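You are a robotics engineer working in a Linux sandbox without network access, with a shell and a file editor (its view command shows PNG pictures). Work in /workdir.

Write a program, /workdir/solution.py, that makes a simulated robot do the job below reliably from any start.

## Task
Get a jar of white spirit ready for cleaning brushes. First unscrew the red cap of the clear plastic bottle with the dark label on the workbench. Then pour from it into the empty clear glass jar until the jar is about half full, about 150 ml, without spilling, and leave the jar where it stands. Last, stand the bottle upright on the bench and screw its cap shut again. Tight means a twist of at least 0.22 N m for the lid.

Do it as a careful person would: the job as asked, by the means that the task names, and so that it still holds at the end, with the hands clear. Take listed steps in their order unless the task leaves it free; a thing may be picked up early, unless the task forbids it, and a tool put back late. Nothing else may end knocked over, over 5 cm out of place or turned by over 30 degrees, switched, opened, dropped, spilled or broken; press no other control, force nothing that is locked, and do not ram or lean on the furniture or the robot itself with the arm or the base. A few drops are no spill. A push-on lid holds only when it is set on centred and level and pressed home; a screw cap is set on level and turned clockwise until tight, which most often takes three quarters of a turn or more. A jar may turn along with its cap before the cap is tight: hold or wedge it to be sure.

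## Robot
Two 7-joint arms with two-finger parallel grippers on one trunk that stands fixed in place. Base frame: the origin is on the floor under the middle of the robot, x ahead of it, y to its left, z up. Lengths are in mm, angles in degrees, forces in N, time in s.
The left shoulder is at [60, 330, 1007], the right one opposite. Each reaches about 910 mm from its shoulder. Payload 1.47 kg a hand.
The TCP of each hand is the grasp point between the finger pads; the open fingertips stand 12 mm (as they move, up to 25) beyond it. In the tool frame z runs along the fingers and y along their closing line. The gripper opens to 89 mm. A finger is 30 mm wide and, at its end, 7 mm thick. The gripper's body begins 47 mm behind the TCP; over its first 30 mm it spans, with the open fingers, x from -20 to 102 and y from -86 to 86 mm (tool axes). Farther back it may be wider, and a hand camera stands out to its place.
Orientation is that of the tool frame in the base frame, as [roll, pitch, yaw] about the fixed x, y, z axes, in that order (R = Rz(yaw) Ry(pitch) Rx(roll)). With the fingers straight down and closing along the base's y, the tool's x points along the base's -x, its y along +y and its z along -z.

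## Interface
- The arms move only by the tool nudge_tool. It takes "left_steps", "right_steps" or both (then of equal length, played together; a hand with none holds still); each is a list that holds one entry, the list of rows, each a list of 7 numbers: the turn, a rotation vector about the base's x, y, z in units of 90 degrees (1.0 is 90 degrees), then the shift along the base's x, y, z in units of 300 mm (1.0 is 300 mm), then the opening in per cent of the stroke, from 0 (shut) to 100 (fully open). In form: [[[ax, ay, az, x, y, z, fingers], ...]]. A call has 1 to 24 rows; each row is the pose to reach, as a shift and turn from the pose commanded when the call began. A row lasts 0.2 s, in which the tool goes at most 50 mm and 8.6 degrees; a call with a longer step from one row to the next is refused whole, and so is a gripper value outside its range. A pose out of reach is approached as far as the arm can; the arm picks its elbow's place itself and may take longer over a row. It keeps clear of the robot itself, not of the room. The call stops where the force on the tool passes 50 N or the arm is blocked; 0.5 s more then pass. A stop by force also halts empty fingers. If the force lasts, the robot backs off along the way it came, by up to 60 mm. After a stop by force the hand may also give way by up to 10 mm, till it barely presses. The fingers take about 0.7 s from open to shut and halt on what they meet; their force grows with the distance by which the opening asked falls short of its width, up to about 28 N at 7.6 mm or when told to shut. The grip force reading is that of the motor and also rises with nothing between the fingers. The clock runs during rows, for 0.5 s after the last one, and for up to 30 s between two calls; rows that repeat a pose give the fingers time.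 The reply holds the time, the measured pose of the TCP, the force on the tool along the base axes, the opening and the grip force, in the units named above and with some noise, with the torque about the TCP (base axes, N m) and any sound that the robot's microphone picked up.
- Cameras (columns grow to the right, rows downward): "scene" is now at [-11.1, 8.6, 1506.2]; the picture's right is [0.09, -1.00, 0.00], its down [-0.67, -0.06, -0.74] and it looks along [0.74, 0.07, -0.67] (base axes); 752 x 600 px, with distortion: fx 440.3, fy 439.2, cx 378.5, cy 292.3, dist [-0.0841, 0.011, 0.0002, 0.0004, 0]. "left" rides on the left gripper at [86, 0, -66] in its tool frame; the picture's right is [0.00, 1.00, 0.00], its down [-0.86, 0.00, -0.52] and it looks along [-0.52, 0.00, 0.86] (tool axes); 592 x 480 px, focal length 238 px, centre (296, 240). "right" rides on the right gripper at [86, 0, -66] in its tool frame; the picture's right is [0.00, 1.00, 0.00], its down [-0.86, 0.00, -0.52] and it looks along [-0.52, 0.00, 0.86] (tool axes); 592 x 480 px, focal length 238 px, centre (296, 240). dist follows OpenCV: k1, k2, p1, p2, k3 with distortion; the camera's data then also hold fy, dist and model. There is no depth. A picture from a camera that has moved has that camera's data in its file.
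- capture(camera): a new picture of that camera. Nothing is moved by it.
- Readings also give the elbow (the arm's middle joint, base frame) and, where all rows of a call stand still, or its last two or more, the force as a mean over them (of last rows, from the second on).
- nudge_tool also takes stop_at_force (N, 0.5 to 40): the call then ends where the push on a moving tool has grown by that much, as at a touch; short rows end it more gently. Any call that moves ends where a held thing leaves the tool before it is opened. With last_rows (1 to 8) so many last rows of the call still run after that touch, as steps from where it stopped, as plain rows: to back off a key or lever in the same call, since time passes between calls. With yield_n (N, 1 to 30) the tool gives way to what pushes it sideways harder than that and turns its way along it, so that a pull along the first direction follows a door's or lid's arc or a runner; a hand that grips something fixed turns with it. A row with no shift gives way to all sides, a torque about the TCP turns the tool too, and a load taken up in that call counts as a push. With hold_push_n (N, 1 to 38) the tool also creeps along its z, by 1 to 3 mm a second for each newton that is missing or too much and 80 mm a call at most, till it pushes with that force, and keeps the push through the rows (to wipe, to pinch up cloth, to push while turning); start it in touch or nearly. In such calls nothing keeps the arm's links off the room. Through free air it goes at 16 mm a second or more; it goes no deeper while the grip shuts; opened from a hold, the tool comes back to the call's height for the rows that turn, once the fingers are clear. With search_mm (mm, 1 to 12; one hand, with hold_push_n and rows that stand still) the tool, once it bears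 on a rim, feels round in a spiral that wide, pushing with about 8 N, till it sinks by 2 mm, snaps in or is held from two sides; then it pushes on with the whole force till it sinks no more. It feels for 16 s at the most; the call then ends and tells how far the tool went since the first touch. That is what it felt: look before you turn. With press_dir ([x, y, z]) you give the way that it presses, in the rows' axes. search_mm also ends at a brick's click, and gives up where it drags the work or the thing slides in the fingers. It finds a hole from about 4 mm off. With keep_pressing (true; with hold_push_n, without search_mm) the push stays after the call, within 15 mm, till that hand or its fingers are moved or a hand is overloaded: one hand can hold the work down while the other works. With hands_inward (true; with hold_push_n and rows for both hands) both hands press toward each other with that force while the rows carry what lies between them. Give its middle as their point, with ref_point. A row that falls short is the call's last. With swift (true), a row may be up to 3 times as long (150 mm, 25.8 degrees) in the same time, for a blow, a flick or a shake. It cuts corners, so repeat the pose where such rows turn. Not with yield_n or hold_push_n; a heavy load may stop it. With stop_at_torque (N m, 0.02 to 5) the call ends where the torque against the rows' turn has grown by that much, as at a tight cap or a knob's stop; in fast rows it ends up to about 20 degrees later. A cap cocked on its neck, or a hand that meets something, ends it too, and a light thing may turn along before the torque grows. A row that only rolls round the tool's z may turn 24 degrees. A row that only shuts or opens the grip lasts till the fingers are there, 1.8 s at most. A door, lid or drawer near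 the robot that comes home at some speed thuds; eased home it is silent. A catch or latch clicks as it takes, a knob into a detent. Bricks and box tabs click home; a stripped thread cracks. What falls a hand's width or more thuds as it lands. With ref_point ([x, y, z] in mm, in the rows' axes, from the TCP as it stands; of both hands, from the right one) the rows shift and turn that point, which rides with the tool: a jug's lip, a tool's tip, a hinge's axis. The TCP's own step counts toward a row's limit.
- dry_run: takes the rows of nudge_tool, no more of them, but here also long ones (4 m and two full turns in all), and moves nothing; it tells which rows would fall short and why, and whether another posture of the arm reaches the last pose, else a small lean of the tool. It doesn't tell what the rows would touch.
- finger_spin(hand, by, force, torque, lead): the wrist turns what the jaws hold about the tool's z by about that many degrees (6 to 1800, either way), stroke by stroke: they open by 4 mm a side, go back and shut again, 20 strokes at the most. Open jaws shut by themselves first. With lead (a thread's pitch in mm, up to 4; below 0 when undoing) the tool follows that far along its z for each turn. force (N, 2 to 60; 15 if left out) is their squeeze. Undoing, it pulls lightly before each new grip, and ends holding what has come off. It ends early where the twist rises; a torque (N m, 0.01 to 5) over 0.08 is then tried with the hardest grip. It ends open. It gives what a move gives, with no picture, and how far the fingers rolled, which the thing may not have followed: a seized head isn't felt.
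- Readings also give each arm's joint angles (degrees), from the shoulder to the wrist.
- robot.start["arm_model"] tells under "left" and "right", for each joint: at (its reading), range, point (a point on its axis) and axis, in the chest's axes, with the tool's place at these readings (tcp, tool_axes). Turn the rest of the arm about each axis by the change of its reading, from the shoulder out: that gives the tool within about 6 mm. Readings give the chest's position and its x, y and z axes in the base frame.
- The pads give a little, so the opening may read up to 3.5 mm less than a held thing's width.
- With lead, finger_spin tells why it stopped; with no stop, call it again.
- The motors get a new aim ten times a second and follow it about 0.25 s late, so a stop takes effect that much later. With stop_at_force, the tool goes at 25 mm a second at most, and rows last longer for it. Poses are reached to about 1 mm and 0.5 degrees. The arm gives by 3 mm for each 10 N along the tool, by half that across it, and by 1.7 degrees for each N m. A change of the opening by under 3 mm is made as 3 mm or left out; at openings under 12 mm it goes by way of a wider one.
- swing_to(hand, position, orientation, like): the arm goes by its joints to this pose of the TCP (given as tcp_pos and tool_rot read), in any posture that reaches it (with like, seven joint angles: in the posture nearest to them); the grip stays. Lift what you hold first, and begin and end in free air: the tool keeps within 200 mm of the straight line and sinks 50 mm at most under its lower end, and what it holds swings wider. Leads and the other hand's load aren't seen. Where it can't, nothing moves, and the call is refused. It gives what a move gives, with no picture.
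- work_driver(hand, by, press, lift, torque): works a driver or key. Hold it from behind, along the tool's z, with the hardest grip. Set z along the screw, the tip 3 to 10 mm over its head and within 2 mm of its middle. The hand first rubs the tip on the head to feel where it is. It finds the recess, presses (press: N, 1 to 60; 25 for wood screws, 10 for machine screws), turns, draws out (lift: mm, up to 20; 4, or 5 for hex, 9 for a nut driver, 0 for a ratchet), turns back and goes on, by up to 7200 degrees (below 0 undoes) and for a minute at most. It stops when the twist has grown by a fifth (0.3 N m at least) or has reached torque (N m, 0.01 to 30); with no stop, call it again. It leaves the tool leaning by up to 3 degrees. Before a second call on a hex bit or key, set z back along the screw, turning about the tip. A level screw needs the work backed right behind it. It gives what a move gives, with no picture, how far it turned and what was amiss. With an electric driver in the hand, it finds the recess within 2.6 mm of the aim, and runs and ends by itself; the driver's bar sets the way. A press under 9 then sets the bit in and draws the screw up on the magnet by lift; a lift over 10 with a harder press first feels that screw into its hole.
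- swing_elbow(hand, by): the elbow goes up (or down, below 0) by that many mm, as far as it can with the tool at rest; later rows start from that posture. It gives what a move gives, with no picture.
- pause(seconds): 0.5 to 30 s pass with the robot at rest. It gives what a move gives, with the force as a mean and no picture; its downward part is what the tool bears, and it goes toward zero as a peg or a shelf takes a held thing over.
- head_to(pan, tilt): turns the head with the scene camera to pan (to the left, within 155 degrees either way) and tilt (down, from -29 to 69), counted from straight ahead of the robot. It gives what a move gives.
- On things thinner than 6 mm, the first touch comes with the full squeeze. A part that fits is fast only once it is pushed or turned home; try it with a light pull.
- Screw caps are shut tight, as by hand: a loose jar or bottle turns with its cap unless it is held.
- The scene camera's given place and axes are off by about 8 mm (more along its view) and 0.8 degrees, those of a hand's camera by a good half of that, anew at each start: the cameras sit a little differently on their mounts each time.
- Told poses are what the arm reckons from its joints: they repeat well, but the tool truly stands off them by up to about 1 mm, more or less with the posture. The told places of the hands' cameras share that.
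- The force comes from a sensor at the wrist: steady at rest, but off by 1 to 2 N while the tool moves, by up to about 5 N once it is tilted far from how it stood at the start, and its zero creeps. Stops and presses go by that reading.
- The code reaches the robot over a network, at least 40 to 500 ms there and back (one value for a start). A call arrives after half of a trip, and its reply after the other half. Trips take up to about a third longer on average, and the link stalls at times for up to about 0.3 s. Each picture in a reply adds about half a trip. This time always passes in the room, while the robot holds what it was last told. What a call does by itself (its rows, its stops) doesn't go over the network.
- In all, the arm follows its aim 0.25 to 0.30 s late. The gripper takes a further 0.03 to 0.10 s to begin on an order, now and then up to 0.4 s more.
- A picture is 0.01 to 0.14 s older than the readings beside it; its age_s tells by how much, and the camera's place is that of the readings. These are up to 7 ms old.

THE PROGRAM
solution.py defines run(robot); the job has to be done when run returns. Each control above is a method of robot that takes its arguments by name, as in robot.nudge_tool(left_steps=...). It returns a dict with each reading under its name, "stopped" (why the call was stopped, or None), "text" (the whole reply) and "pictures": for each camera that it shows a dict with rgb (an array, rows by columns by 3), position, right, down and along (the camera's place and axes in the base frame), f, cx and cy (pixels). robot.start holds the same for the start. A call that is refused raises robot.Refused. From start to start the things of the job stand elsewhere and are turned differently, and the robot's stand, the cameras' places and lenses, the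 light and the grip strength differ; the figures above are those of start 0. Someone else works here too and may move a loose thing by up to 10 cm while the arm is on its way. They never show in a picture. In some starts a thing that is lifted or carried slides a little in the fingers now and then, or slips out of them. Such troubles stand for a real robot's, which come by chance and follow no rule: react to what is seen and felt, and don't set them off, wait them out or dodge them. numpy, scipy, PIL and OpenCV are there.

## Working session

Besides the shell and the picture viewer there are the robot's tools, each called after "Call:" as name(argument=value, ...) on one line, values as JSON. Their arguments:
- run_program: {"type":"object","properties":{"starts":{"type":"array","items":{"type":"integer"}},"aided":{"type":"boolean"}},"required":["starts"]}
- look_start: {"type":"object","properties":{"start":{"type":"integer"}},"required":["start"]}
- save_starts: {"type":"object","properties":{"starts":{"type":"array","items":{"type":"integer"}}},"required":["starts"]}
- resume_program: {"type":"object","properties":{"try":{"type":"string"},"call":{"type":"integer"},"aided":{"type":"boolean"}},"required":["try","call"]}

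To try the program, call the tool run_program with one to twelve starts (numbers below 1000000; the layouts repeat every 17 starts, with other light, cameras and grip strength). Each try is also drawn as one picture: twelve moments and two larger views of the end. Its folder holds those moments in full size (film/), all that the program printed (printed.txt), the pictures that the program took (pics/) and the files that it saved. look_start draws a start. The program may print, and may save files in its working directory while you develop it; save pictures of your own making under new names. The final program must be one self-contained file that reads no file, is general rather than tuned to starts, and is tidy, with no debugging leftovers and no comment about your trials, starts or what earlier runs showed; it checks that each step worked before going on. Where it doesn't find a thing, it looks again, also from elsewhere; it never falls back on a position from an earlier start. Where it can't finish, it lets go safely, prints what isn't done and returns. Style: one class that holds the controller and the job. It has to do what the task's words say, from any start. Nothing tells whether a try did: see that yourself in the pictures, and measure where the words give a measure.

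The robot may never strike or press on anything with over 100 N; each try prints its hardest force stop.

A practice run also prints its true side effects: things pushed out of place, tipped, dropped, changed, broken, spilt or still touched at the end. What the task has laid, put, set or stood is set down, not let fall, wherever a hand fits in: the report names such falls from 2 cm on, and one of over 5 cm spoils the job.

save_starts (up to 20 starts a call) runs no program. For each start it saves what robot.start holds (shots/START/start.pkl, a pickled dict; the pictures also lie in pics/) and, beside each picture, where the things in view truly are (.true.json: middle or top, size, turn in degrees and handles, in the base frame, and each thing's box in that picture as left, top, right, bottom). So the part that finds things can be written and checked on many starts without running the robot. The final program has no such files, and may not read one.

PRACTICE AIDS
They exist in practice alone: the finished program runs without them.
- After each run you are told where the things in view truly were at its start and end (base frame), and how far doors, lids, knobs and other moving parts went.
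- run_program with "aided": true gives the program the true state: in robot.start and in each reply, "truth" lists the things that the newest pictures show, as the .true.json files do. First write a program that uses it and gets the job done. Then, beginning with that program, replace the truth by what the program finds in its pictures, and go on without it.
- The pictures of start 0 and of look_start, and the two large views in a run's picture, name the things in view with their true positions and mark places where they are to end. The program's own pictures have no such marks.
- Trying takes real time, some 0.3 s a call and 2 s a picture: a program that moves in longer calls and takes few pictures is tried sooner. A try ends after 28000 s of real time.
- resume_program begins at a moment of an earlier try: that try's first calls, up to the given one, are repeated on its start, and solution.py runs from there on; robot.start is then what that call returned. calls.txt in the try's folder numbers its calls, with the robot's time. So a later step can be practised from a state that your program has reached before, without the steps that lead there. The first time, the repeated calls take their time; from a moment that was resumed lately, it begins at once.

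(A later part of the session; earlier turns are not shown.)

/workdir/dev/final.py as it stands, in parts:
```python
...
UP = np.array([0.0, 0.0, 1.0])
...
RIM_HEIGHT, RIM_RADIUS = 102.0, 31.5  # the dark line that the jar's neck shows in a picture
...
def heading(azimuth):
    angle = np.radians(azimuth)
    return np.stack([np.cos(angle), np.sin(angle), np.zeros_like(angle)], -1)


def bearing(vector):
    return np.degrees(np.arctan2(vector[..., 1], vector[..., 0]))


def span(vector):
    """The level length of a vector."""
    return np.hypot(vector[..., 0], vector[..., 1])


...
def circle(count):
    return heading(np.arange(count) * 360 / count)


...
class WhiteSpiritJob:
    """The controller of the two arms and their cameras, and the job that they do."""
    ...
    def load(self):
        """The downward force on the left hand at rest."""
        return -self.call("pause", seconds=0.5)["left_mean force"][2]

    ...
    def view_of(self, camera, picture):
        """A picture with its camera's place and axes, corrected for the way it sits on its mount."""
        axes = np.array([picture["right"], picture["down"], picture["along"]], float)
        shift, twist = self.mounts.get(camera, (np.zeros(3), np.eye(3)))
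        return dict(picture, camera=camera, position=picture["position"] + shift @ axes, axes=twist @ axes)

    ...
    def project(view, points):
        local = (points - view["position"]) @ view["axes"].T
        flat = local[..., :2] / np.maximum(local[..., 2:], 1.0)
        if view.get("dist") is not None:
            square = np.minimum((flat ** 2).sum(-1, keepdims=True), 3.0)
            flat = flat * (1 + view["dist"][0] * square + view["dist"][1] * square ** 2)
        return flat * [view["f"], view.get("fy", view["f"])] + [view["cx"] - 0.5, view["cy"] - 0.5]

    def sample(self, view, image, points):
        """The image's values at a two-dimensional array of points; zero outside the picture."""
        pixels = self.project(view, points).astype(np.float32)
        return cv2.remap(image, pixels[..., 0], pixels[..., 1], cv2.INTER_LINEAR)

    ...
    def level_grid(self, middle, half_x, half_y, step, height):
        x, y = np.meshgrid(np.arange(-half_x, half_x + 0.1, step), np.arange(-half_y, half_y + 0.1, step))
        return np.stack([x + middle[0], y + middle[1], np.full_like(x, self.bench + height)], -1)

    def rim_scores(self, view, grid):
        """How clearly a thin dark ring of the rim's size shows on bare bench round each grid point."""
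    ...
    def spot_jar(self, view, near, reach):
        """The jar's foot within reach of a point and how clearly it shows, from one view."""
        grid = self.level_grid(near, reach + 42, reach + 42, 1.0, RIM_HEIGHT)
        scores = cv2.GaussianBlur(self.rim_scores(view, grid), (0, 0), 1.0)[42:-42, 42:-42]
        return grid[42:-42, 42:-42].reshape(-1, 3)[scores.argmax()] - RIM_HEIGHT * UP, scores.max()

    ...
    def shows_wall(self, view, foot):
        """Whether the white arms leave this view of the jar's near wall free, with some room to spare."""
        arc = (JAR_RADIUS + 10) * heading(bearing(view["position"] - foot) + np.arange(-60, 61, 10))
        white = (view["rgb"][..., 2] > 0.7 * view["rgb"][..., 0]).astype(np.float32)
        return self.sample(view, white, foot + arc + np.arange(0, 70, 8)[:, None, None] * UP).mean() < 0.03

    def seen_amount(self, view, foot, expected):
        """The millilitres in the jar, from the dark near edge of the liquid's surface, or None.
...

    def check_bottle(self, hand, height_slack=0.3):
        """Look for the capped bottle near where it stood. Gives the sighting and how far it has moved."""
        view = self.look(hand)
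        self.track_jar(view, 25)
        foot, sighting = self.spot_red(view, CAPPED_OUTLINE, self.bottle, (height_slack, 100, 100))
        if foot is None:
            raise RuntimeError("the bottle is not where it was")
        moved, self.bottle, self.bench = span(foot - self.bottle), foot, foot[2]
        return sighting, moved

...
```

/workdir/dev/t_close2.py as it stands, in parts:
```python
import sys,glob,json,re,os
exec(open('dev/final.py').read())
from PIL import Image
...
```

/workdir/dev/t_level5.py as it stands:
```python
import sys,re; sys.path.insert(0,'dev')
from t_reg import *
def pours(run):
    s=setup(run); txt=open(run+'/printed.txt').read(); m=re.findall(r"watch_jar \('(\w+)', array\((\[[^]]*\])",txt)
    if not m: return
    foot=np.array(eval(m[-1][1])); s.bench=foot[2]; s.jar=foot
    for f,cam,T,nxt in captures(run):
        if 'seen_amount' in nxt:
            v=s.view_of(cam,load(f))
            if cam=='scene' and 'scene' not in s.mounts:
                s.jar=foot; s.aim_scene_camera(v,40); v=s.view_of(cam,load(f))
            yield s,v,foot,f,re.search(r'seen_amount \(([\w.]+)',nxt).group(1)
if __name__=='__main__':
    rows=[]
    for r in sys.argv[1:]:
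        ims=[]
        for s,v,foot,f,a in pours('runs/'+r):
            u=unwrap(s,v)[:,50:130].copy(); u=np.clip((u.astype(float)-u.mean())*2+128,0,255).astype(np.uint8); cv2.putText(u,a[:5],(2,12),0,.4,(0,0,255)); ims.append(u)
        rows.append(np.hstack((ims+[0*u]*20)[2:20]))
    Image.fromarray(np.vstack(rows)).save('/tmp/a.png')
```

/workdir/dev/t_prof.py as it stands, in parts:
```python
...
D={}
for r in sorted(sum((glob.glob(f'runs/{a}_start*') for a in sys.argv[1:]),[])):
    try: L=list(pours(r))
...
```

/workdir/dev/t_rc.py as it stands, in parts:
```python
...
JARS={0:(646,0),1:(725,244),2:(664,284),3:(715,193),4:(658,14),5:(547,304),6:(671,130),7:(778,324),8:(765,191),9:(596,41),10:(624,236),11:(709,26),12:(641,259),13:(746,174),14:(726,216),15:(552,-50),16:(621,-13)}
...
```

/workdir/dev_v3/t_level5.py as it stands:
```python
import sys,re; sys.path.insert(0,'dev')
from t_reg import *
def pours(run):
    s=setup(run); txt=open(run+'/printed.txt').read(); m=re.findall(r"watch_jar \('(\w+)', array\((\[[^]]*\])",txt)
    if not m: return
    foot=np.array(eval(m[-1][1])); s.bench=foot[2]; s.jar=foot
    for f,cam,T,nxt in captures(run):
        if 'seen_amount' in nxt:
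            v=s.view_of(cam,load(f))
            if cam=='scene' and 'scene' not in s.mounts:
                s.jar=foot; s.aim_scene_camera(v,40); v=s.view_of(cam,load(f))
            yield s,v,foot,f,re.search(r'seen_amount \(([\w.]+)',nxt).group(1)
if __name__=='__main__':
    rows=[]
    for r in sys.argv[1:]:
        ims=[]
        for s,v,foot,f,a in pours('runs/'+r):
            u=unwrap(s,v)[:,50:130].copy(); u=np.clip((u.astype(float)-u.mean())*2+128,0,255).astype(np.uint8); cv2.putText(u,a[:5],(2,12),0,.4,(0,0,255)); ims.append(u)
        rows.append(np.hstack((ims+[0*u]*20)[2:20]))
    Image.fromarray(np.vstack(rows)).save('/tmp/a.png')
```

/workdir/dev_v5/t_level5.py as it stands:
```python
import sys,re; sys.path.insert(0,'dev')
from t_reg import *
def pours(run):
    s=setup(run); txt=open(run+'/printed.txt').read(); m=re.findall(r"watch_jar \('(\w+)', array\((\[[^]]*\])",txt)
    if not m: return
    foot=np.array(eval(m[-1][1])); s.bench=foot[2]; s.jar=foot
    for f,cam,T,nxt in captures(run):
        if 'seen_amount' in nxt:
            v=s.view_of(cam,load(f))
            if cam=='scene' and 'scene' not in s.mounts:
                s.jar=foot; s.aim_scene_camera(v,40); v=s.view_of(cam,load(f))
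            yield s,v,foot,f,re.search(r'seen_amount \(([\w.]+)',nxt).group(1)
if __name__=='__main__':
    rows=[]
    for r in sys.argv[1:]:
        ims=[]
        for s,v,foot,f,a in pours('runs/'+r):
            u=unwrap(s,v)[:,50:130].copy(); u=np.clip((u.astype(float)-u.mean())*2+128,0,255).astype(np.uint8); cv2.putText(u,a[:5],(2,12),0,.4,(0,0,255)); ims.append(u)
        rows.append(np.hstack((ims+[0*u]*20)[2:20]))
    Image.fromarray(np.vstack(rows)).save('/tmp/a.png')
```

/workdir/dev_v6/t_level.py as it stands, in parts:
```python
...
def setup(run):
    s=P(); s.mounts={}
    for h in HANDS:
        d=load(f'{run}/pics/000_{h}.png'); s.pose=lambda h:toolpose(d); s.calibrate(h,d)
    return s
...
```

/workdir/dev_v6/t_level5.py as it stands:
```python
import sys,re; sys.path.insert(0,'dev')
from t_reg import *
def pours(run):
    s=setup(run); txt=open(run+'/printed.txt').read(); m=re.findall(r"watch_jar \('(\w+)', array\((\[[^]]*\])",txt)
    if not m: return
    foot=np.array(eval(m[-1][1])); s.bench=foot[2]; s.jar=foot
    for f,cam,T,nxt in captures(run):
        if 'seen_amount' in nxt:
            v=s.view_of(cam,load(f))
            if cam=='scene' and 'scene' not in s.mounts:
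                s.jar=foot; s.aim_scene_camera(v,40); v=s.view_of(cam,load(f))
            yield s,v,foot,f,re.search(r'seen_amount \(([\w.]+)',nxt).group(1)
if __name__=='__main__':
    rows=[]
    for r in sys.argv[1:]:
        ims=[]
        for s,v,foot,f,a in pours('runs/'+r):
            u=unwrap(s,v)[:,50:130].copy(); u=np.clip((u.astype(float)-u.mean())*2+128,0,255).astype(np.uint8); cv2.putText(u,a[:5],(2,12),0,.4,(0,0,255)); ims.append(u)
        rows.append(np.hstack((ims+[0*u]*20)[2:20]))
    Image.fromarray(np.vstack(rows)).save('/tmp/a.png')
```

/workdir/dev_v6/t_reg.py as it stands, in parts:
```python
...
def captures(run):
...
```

View /tmp/a.png

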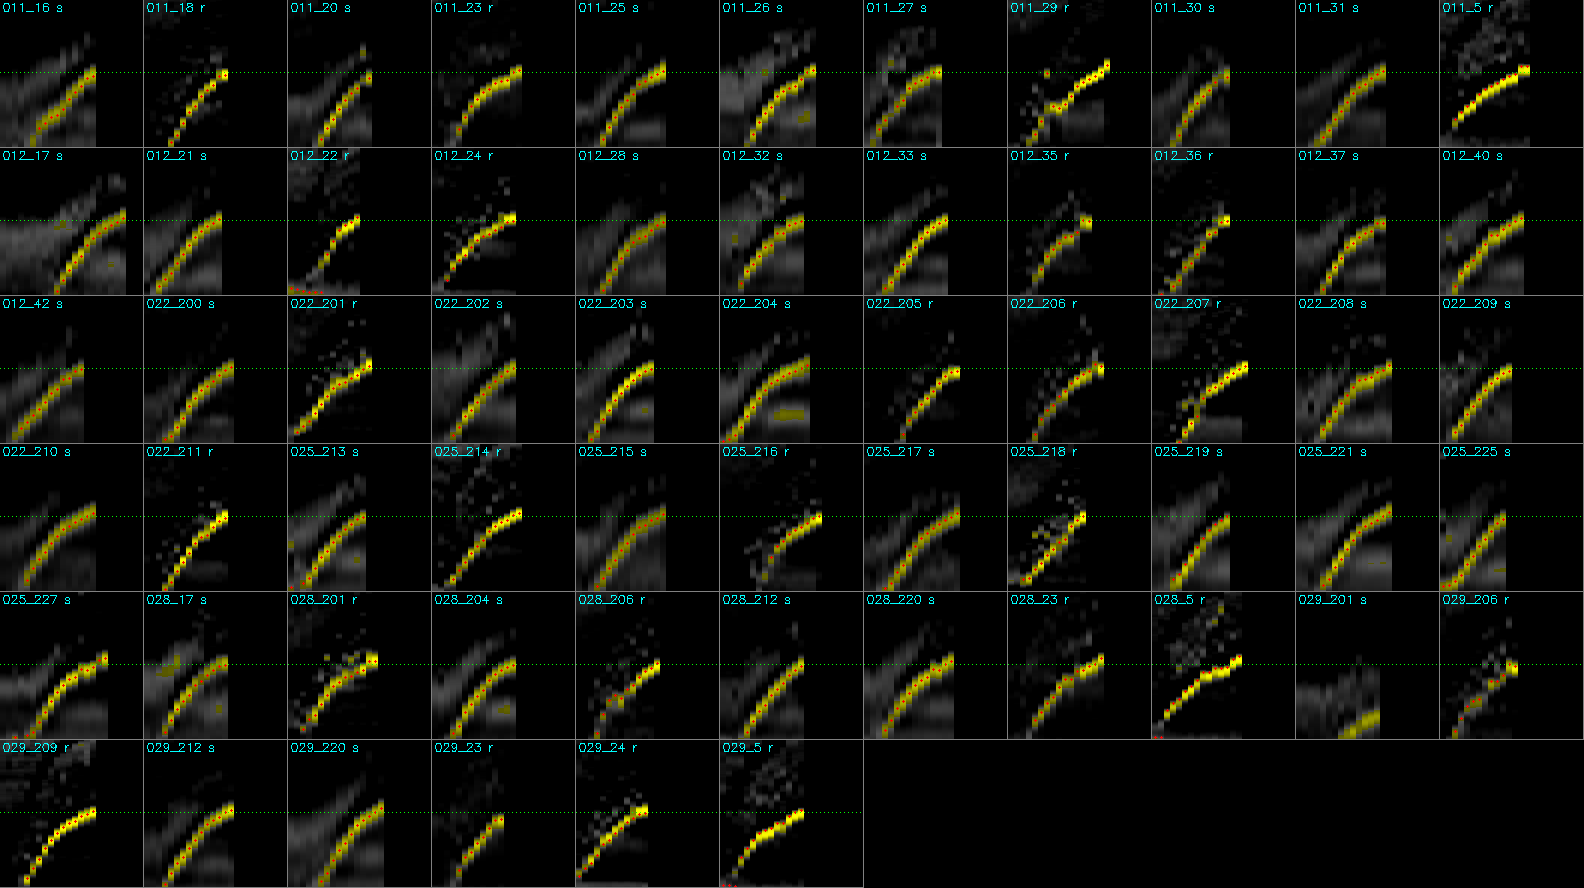

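```bash
cd /workdir; cat dev/t_level.py | head -40; grep -n "track_jar\|watch_jar\|shows_wall\|fill\|aim_scene" runs/029_start5/printed.txt | cut -c1-200
```

```text
import sys,re; sys.path.insert(0,'dev')
from t_cal import *
from PIL import Image
def setup(run):
    s=P(); s.mounts={}
    for h in HANDS:
        d=load(f'{run}/pics/000_{h}.png'); s.pose=lambda h:toolpose(d); s.calibrate(h,d)
    return s
def unwrap(s,v,levels=np.arange(0,100,.5)):
    "rows: level (top=high); columns: angle round the jar's inner wall, 0 = nearest to the camera"
    a=bearing(v['position']-s.jar)+np.arange(-180,180,2.)
    pts=s.jar+levels[::-1,None,None]*UP+JAR_INNER_RADIUS*heading(a)[None]
    return s.sample(v,v['rgb'],pts)
if __name__=='__main__':
    run=sys.argv[1]; s=setup(run); J=np.array(list(map(float,sys.argv[2].split(','))))
    s.bench=J[2]; ims=[]
    for n in sys.argv[3:]:
        v=s.view_of('right',load(f'{run}/pics/{n}_right.png')); s.jar=J; j,q=s.spot_jar(v,J,20); s.jar=j
        print(n,j,round(float(q),2),s.seen_amount(v))
        u=unwrap(s,v); u[::20,:6]=(255,0,0); ims.append(u)
    while len(ims)%3: ims.append(0*u)
    Image.fromarray(np.vstack([np.hstack(ims[i:i+3]) for i in range(0,len(ims),3)])).resize((540*2,len(ims)//3*400),Image.LANCZOS).save('/tmp/a.png')
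8:    aim_scene_camera True
12:    track_jar (array([546., 306., 781.]), array([539., 304., 781.]))
16:    track_jar (array([547. , 306. , 781.6]), array([539., 304., 781.]))
21:    track_jar (None, array([539., 304., 781.]))
31:    track_jar (None, array([539., 304., 781.]))
36:    track_jar (array([544. , 306. , 781.7]), array([544. , 306. , 781.7]))
39:    aim_scene_camera False
43:    track_jar (array([544. , 306. , 781.7]), array([544. , 306. , 781.7]))
49:    track_jar (array([544. , 306. , 781.7]), array([544. , 306. , 781.7]))
52:    aim_scene_camera False
54:    track_jar (None, array([544. , 306. , 781.7]))
58:    track_jar (None, array([544. , 306. , 781.7]))
62:    track_jar (None, array([544. , 306. , 781.1]))
101:    track_jar (array([538. , 303. , 781.1]), array([544. , 306. , 781.1]))
106:    track_jar (array([538. , 303. , 781.1]), array([544. , 306. , 781.1]))
113:    track_jar (None, array([544. , 306. , 781.1]))
117:    track_jar (array([550. , 299. , 781.1]), array([544. , 306. , 781.1]))
118:    watch_jar ('right', array([550. , 299. , 781.1]))
164:    fill (154.8, np.float64(89.61398672104293))
167:    track_jar (array([539. , 304. , 781.1]), array([544. , 306. , 781.1]))
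```

```bash
cd /workdir; cat > dev/t_bias.py <<'E'
import sys,re; sys.path.insert(0,'dev')
from t_rc import *
np.set_printoptions(precision=1,suppress=True,linewidth=220)
def after(run):
    seen=False
    for f,cam,T,nxt in captures(run):
        if 'seen_amount' in nxt: seen=True; out=None
        elif seen and cam=='scene' and out is None: out=f
    return out
def one(r):
    try: L=list(pours(r))
    except Exception: return
    if not L or L[0][1]['camera']!='right': return
    n=int(r.split('start')[1]); T=np.r_[JARS[n%17],780.]+[.5,.5,0]
    s,v,foot,f,a=L[-1]; txt=open(r+'/printed.txt').read()
    m=re.findall(r"track_jar \(.*, array\((\[[^]]*\])\)\)\n\s+watch_jar",txt); jar=np.array(eval(m[-1]))
    sv=s.view_of('scene',load(after(r))); sf,sc=s.spot_jar(sv,T,35); ref=s.seen_amount(sv,sf,140)
    lim=s.spot_jar(L[0][1],jar,3)[0]
    way=heading(bearing(v['position']-T)); el=np.degrees(np.arctan2(v['position'][2]-825,span(v['position']-T)))
    am=[s.seen_amount(v,F,140) or np.nan for F in (foot,jar,lim,T)]
    return r[5:],n%17,round(el),round(float(span(v['position']-T))),np.array([(foot-T)@way,(jar-T)@way]),round(float(sc),2),ref and round(ref),np.array(am)-(ref or np.nan),s.shows_wall(sv,sf)
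if __name__=='__main__':
    R=[x for x in Pool(2).map(one,[r for a in sys.argv[1:] for r in sorted(glob.glob(f'runs/{a}_start*'))]) if x]
    for x in sorted(R,key=lambda x:x[2]): print(*x)
    E=np.array([x[7] for x in R]); print(np.nanmean(E,0),np.nanstd(E,0))
E
python3 dev/t_bias.py 011 012 022 025 028 029
```

```text
022_start201 14 28 599 [10.6  1.4] 0.49 135 [22.9  3.2  1.6  7.1] True
025_start218 14 28 598 [9.2 1.5] 0.5 121 [29.  12.5  9.  14.7] True
028_start201 14 28 601 [10.4  1.4] 0.51 135 [23.6  4.6  0.4  8.1] True
012_start24 7 30 528 [15.6  4.5] 0.51 122 [32.8  7.5  5.7  1.4] True
029_start24 7 30 526 [15.6  3.5] 0.53 123 [32.   3.6  4.8 -0.4] True
022_start207 3 31 536 [-11.7   3.6] 0.44 158 [-3.5 32.  26.7 30.2] True
022_start211 7 31 527 [-1.9  3.3] 0.49 151 [ 0.5 12.7  9.6 12.7] True
011_start29 12 33 484 [6.5 2.5] 0.56 156 [ 8.1 -2.4 -5.4 -2. ] True
012_start22 5 33 494 [15.2  1. ] 0.57 120 [31.8 -6.9 -7.3 -0.7] True
025_start216 12 33 481 [-17.1 -17.1] 0.43 156 [-8.6 -8.6 -3.6 40.6] True
029_start209 5 33 492 [ -0.6 -10.4] 0.5 159 [ -8.1 -33.6 -26.9  -6. ] True
011_start5 5 34 490 [ 5.7 -2.5] 0.58 134 [21.4 -0.8 -6.5  9. ] True
025_start214 10 34 478 [7.5 4.3] 0.58 151 [ 5.4 -3.2  4.8 -3.6] True
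028_start5 5 34 496 [ 7.  -2.5] 0.58 135 [24.  -1.2 -1.5  9.9] True
029_start5 5 34 493 [ 6.  -2.5] 0.59 127 [21.9 -0.9 -6.5  9.8] True
012_start36 2 35 468 [0.5 1.5] 0.53 150 [1.2 3.9 1.2 8.7] True
022_start206 2 35 467 [-0.4 -1.5] 0.52 155 [-4.7 -7.6  1.  -3. ] True
028_start206 2 35 470 [-0.4 -1.5] 0.52 154 [-5.9 -8.5 -0.1 -4.3] True
029_start206 2 35 470 [-0.3 -1.5] 0.51 149 [-6.4 -9.  -0.6 -4. ] True
011_start18 1 36 445 [3.4 6.5] 0.57 155 [-7.6  0.8 -6.4 -9.7] True
012_start35 1 36 438 [-0.6 -0.2] 0.46 151 [-3.8 -2.2 -0.8  6.2] True
022_start205 1 36 437 [-2.7 -1.3] 0.5 150 [-6.2 -1.3 -3.2  7.8] True
011_start23 6 45 322 [4.5 3.5] 0.53 158 [ -5.2  -9.4  -1.  -13.7] True
028_start23 6 45 317 [5.5 3.5] 0.5 164 [ -4.5 -13.   -4.6 -17. ] True
029_start23 6 45 320 [5.5 3.5] 0.54 138 [ -2.2 -10.7   2.2 -13.3] True
[ 7.5 -1.5 -0.3  3.5] [15.  11.4  8.8 12.7]
```

```bash
cd /workdir; for r in 022_start207 025_start216 029_start209 025_start218 012_start24; do echo $r; grep  "survey\|track_jar\|watch_jar\|aim_scene" runs/$r/printed.txt | cut -c1-160; grep -o "jar=\[[^]]*\]" runs/$r/printed.txt | uniq -c; done; python3 dev/t_rc.py 022_start207 025_start216 029_start209 025_start218
```

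```text
022_start207
    aim_scene_camera False
    survey (array([ 671.1, -343.2,  785.9]), array([713. , 189. , 785.9]), ['left', 'right'])
    track_jar (None, array([713. , 189. , 785.9]))
    track_jar (None, array([713. , 189. , 785.9]))
    track_jar (array([746. , 195. , 783.4]), array([746. , 195. , 783.4]))
    track_jar (None, array([746. , 195. , 783.4]))
    track_jar (array([714. , 190. , 783.6]), array([714. , 190. , 783.6]))
    aim_scene_camera True
    track_jar (None, array([714. , 190. , 783.6]))
    track_jar (None, array([714. , 190. , 783.6]))
    track_jar (None, array([714. , 190. , 781.8]))
    track_jar (array([717. , 190. , 781.8]), array([714. , 190. , 781.8]))
    track_jar (array([717. , 190. , 781.8]), array([714. , 190. , 781.8]))
    track_jar (array([717. , 190. , 781.8]), array([714. , 190. , 781.8]))
    track_jar (array([718. , 205. , 781.8]), array([714. , 190. , 781.8]))
    watch_jar ('right', array([718. , 205. , 781.8]))
    track_jar (array([716. , 190. , 781.8]), array([714. , 190. , 781.8]))
025_start216
    aim_scene_camera False
    survey (array([ 584.5, -162. ,  780.1]), array([636. , 263. , 780.1]), ['left', 'right'])
    track_jar (array([637.1, 259.9, 780.1]), array([637.1, 259.9, 780.1]))
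    track_jar (None, array([637.1, 259.9, 780.1]))
    track_jar (array([634.1, 255.9, 782.2]), array([634.1, 255.9, 782.2]))
    aim_scene_camera True
    track_jar (None, array([634.1, 255.9, 782.2]))
    track_jar (None, array([634.1, 255.9, 782.2]))
    track_jar (None, array([634.1, 255.9, 781.5]))
    track_jar (array([639.8, 256.6, 781.5]), array([639.8, 256.6, 781.5]))
    track_jar (array([639.8, 256.6, 781.5]), array([639.8, 256.6, 781.5]))
    track_jar (array([639.8, 257.6, 781.5]), array([639.8, 256.6, 781.5]))
    track_jar (array([639.8, 256.6, 781.5]), array([639.8, 256.6, 781.5]))
    track_jar (array([641.8, 276.6, 781.5]), array([641.8, 276.6, 781.5]))
    watch_jar ('right', array([641.8, 276.6, 781.5]))
    track_jar (array([639.8, 257.6, 781.5]), array([641.8, 276.6, 781.5]))
     49 jar=[641, 259, 834]
029_start209
    aim_scene_camera True
    survey (array([640.9,  58. , 775.1]), array([548. , 317. , 775.1]), ['left', 'right', 'scene'])
    track_jar (array([550. , 303. , 775.1]), array([548. , 317. , 775.1]))
    track_jar (array([551. , 300. , 781.9]), array([548. , 317. , 775.1]))
    track_jar (array([544. , 312. , 781.4]), array([548. , 317. , 775.1]))
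    track_jar (None, array([548. , 317. , 775.1]))
    track_jar (array([549. , 303. , 782.5]), array([549. , 303. , 782.5]))
    aim_scene_camera False
    track_jar (array([549. , 303. , 782.5]), array([549. , 303. , 782.5]))
    aim_scene_camera False
    track_jar (array([549. , 302. , 782.5]), array([549. , 302. , 782.5]))
    aim_scene_camera False
    track_jar (None, array([549. , 302. , 782.5]))
    track_jar (None, array([549. , 302. , 782.5]))
    track_jar (None, array([549. , 302. , 780.2]))
    track_jar (array([543. , 314. , 780.2]), array([543. , 314. , 780.2]))
    track_jar (array([543. , 314. , 780.2]), array([543. , 314. , 780.2]))
    track_jar (array([545. , 312. , 780.2]), array([543. , 314. , 780.2]))
    track_jar (array([544. , 304. , 780.2]), array([543. , 314. , 780.2]))
    watch_jar ('right', array([544. , 304. , 780.2]))
    track_jar (array([544. , 315. , 780.2]), array([543. , 314. , 780.2]))
     50 jar=[547, 304, 834]
025_start218
    aim_scene_camera False
    survey (array([ 595.5, -332.7,  779.3]), array([728. , 221. , 779.3]), ['left', 'right'])
    track_jar (None, array([723.9, 137.4, 779.3]))
    track_jar (None, array([723.9, 137.4, 779.3]))
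    track_jar (None, array([723.9, 137.4, 779.3]))
    track_jar (array([757.9, 194.4, 781.1]), array([757.9, 194.4, 781.1]))
    track_jar (None, array([757.9, 194.4, 781.1]))
    track_jar (array([723.9, 214.4, 781.9]), array([723.9, 214.4, 781.9]))
    aim_scene_camera True
    track_jar (None, array([723.9, 214.4, 781.9]))
    track_jar (None, array([723.9, 214.4, 781.9]))
    track_jar (None, array([723.9, 214.4, 781.5]))
    track_jar (array([725.2, 215.2, 781.5]), array([725.2, 215.2, 781.5]))
    track_jar (array([725.2, 215.2, 781.5]), array([725.2, 215.2, 781.5]))
    track_jar (array([725.2, 215.2, 781.5]), array([725.2, 215.2, 781.5]))
    track_jar (array([725.2, 215.2, 781.5]), array([725.2, 215.2, 781.5]))
    track_jar (array([726.2, 207.2, 781.5]), array([725.2, 215.2, 781.5]))
    watch_jar ('right', array([726.2, 207.2, 781.5]))
    track_jar (array([725.2, 215.2, 781.5]), array([725.2, 215.2, 781.5]))
     48 jar=[726, 216, 834]
012_start24
    aim_scene_camera True
    survey (array([728.8,  20.9, 780.4]), array([776. , 320. , 780.4]), ['left', 'right', 'scene'])
    track_jar (array([779. , 320. , 780.4]), array([776. , 320. , 780.4]))
    track_jar (array([778., 317., 784.]), array([776. , 320. , 780.4]))
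    track_jar (array([773. , 319. , 781.9]), array([776. , 320. , 780.4]))
    track_jar (None, array([776. , 320. , 780.4]))
    track_jar (array([778. , 320. , 782.1]), array([778. , 320. , 782.1]))
    aim_scene_camera True
    track_jar (None, array([778. , 320. , 782.1]))
    track_jar (None, array([778. , 320. , 782.1]))
    track_jar (None, array([778. , 320. , 781.3]))
    track_jar (None, array([778. , 320. , 781.3]))
    track_jar (array([779. , 320. , 781.4]), array([778. , 320. , 781.3]))
    track_jar (array([779. , 320. , 781.4]), array([778. , 320. , 781.3]))
    track_jar (array([779. , 320. , 781.4]), array([778. , 320. , 781.3]))
    track_jar (array([772. , 310. , 781.4]), array([778. , 320. , 781.3]))
    watch_jar ('right', array([772. , 310. , 781.4]))
    track_jar (array([778. , 320. , 781.4]), array([778. , 320. , 781.3]))
     41 jar=[778, 324, 834]
```

View /tmp/a.png

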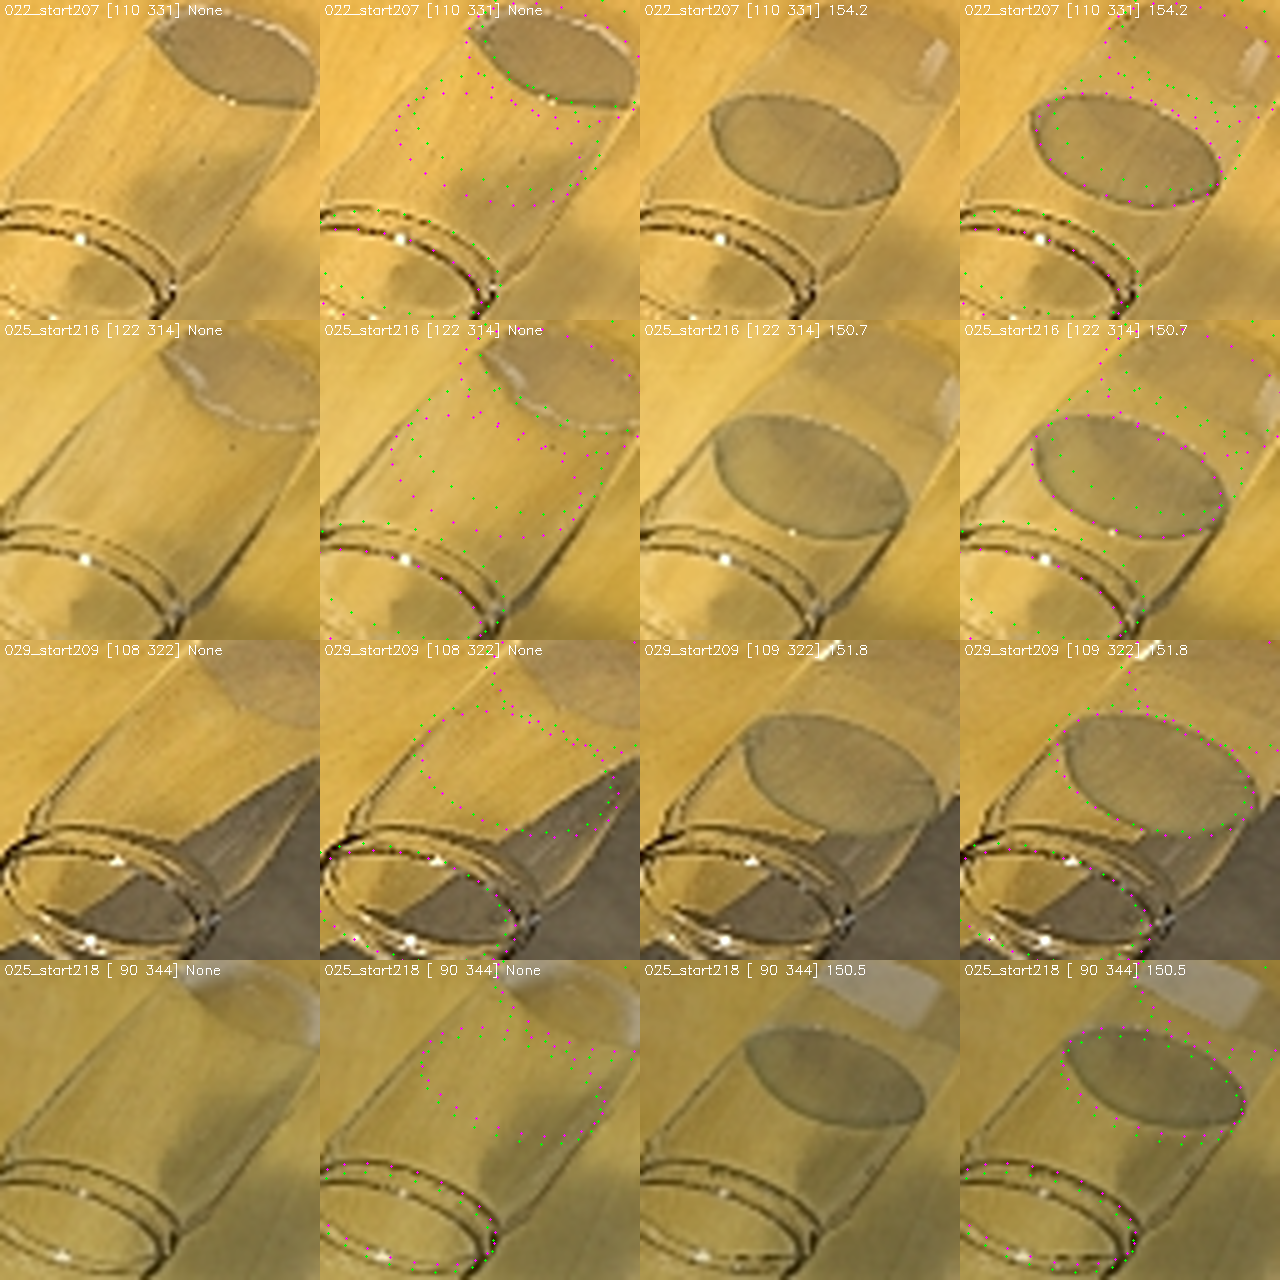

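```bash
cd /workdir; cat > dev/t_ring.py <<'E'
import sys,re; sys.path.insert(0,'dev')
from t_rc import *
np.set_printoptions(precision=1,suppress=True,linewidth=220)
def dipmap(s,v):
    g=np.log(v['rgb'][...,:2].mean(-1,dtype=np.float32)+10)
    return cv2.GaussianBlur(g,(0,0),2.0)-cv2.GaussianBlur(g,(0,0),.4)
def closelook(r):
    s=setup(r); prev=None
    for f,cam,T,nxt in captures(r):
        if cam=='right' and 'track_jar (array' in nxt and 'check_bottle' not in nxt and 'watch' not in nxt:
            return s,s.view_of(cam,load(f))
    return s,None
tiles=[]
for r in sys.argv[1:]:
    r='runs/'+r; n=int(r.split('start')[1]); T=np.r_[JARS[n%17],780.]+[.5,.5,0]
    s,v=closelook(r)
    if v is None: continue
    c=s.project(v,T+100*UP).astype(int); k=5
    im=cv2.resize(v['rgb'][c[1]-40:c[1]+40,c[0]-40:c[0]+40],None,fx=4,fy=4,interpolation=cv2.INTER_CUBIC)
    D=np.clip(dipmap(s,v),0,.15)
    R,Hh=np.meshgrid(np.arange(24,40,.25),np.arange(116,88,-.25))
    best=None
    s.bench=780.; F=s.spot_jar(v,T,15)[0]; way=heading(bearing(v['position']-T)); F=F-way*((F-T)@way)*0
    M=np.mean([s.sample(v,D,T+(F-T)*[1,1,0]+Hh[...,None]*UP+R[...,None]*w) for w in circle(48)],0)
    i=np.unravel_index(M.argmax(),M.shape); print(r,F-T,'peak r,h',R[i],Hh[i],np.degrees(np.arctan2(v['position'][2]-880,span(v['position']-T))))
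    M=cv2.resize((M/M.max()*255).astype(np.uint8),(183,320)); tiles.append(np.hstack([im,np.dstack([M]*3)]))
while len(tiles)%3: tiles.append(tiles[0]*0)
Image.fromarray(np.vstack([np.hstack(tiles[k:k+3]) for k in range(0,len(tiles),3)])).save('/tmp/a.png')
E
python3 dev/t_ring.py 025_start213 025_start214 025_start215 025_start217 025_start218 025_start219 025_start221 025_start225 025_start227
```

```text
runs/025_start213 [-4. -3.  0.] peak r,h 32.75 103.75 55.6285244845418
runs/025_start214 [-1. -2.  0.] peak r,h 33.0 103.25 55.645084819356725
runs/025_start215 [0. 0. 0.] peak r,h 33.5 102.5 63.823365590950885
runs/025_start217 [0. 0. 0.] peak r,h 33.0 103.0 56.02767022209274
runs/025_start218 [-1.  0.  0.] peak r,h 33.25 103.75 57.04549441454666
runs/025_start219 [-2.  0.  0.] peak r,h 33.25 104.75 55.68799338788459
runs/025_start221 [ 1. -4.  0.] peak r,h 33.25 104.5 56.32350788238276
runs/025_start225 [-2. -2.  0.] peak r,h 33.0 103.75 55.451975756203794
runs/025_start227 [2. 3. 0.] peak r,h 33.5 105.5 58.304729531475736
```

View /tmp/a.png

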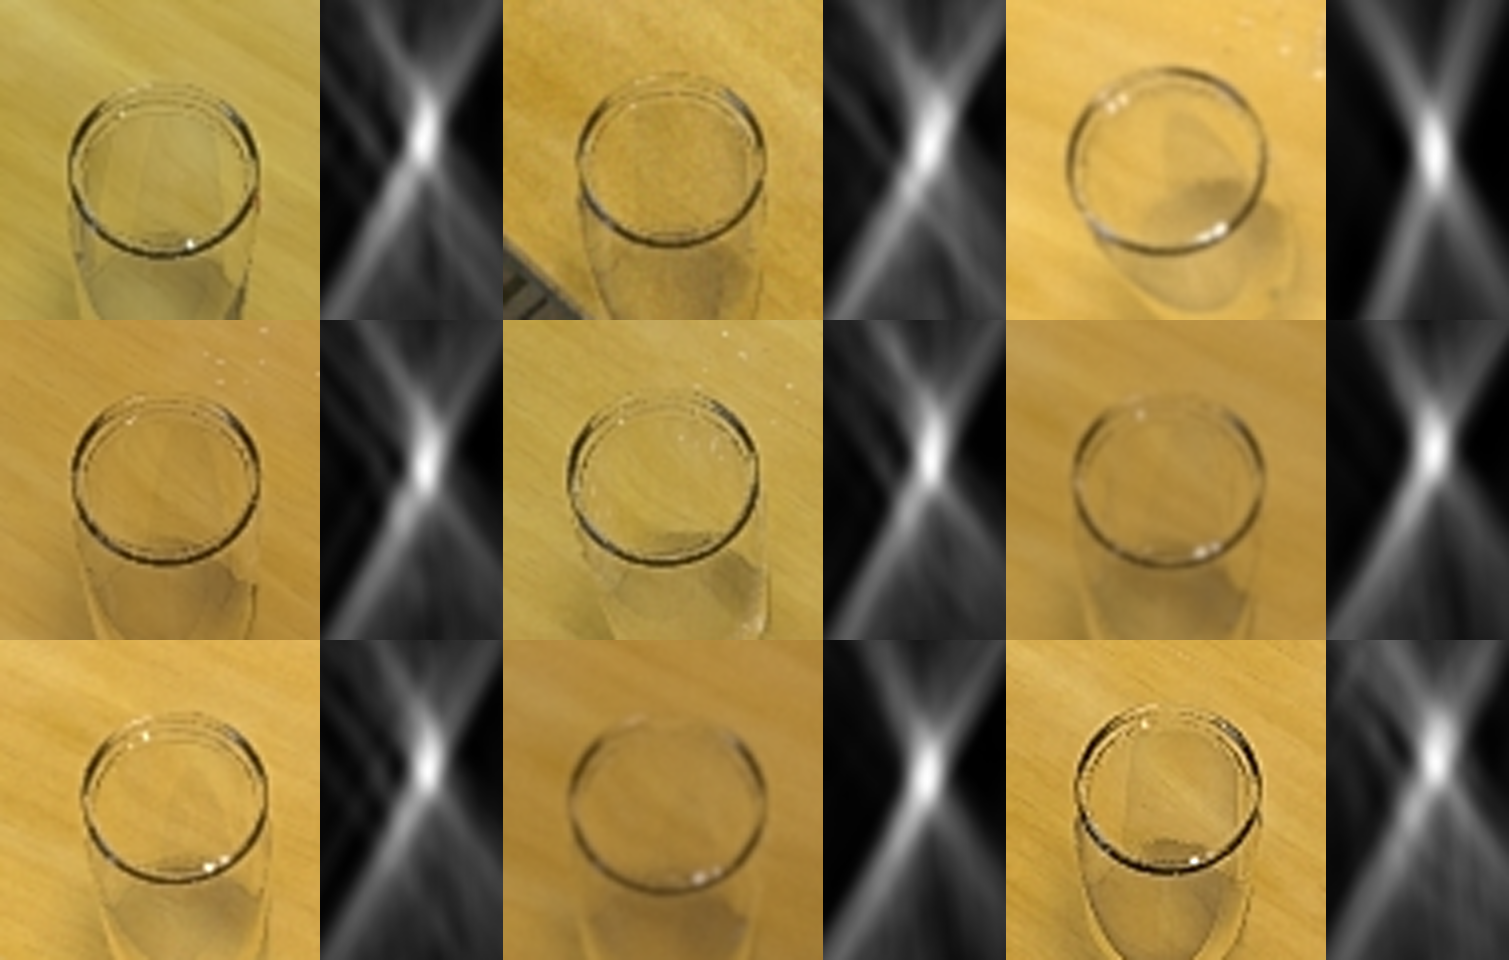

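```bash
cd /workdir; cat > dev/t_ring2.py <<'E'
import sys,re,pickle; sys.path.insert(0,'dev')
from t_bias import *
def one(r):
    try: L=list(pours(r))
    except Exception: return
    if not L or L[0][1]['camera']!='right': return
    n=int(r.split('start')[1]); T=np.r_[JARS[n%17],780.]+[.5,.5,0]
    s,v,foot,f,a=L[-1]; txt=open(r+'/printed.txt').read()
    wf=[f for f,cam,T_,nxt in captures(r) if 'watch_jar' in nxt][-1]
    sv=s.view_of('scene',load(after(r))); sf,sc=s.spot_jar(sv,T,35); ref=s.seen_amount(sv,sf,140)
    return dict(run=r[5:],T=T,foot=foot,ref=ref,watch=s.view_of('right',load(wf)),last=v,first=L[0][1],scene=sv,sf=sf)
R=[x for x in Pool(2).map(one,[r for a in sys.argv[1:] for r in sorted(glob.glob(f'runs/{a}_start*'))]) if x]
pickle.dump(R,open('/tmp/right.pkl','wb'))
E
python3 dev/t_ring2.py 011 012 022 025 028 029; cat > /tmp/p.py <<'E'
import pickle
exec(open('dev/final.py').read())
from PIL import Image
R=pickle.load(open('/tmp/right.pkl','rb')); s=WhiteSpiritJob.__new__(WhiteSpiritJob); tiles=[]
R.sort(key=lambda d:-span(d['watch']['position']-d['T']))
for d in R:
    v=d['watch']; s.bench=d['foot'][2]; way=heading(bearing(v['position']-d['foot']))
    offs=np.arange(-30,31.); am=np.array([s.seen_amount(d['last'],d['foot']+o*way,140+2*o) or np.nan for o in offs]); ok=~np.isnan(am)
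    good=np.interp(d['ref'],am[ok],offs[ok])
    g=s.level_grid(d['foot'],72,72,1.,RIM_HEIGHT); sc=cv2.GaussianBlur(s.rim_scores(v,g),(0,0),1.)[42:-42,42:-42]
    t=cv2.applyColorMap(cv2.resize((sc/.65*255).clip(0,255).astype(np.uint8),None,fx=3,fy=3),cv2.COLORMAP_VIRIDIS)[...,::-1].copy()
    p=((good*way[:2]+30.5)*3).astype(int); cv2.circle(t,tuple(p.tolist()),3,(255,0,0),1); cv2.putText(t,d['run']+f' {good:.0f}',(2,12),0,.4,(255,255,255))
    g=s.level_grid(d['foot'],60,60,120/182,RIM_HEIGHT)[:183,:183]; u=s.sample(v,v['rgb'],g)
    tiles.append(np.hstack([t,u]))
while len(tiles)%5: tiles.append(tiles[0]*0)
Image.fromarray(np.vstack([np.hstack(tiles[k:k+5]) for k in range(0,len(tiles),5)])).save('/tmp/a.png')
E
python3 /tmp/p.py
```

```text
(no output)
```

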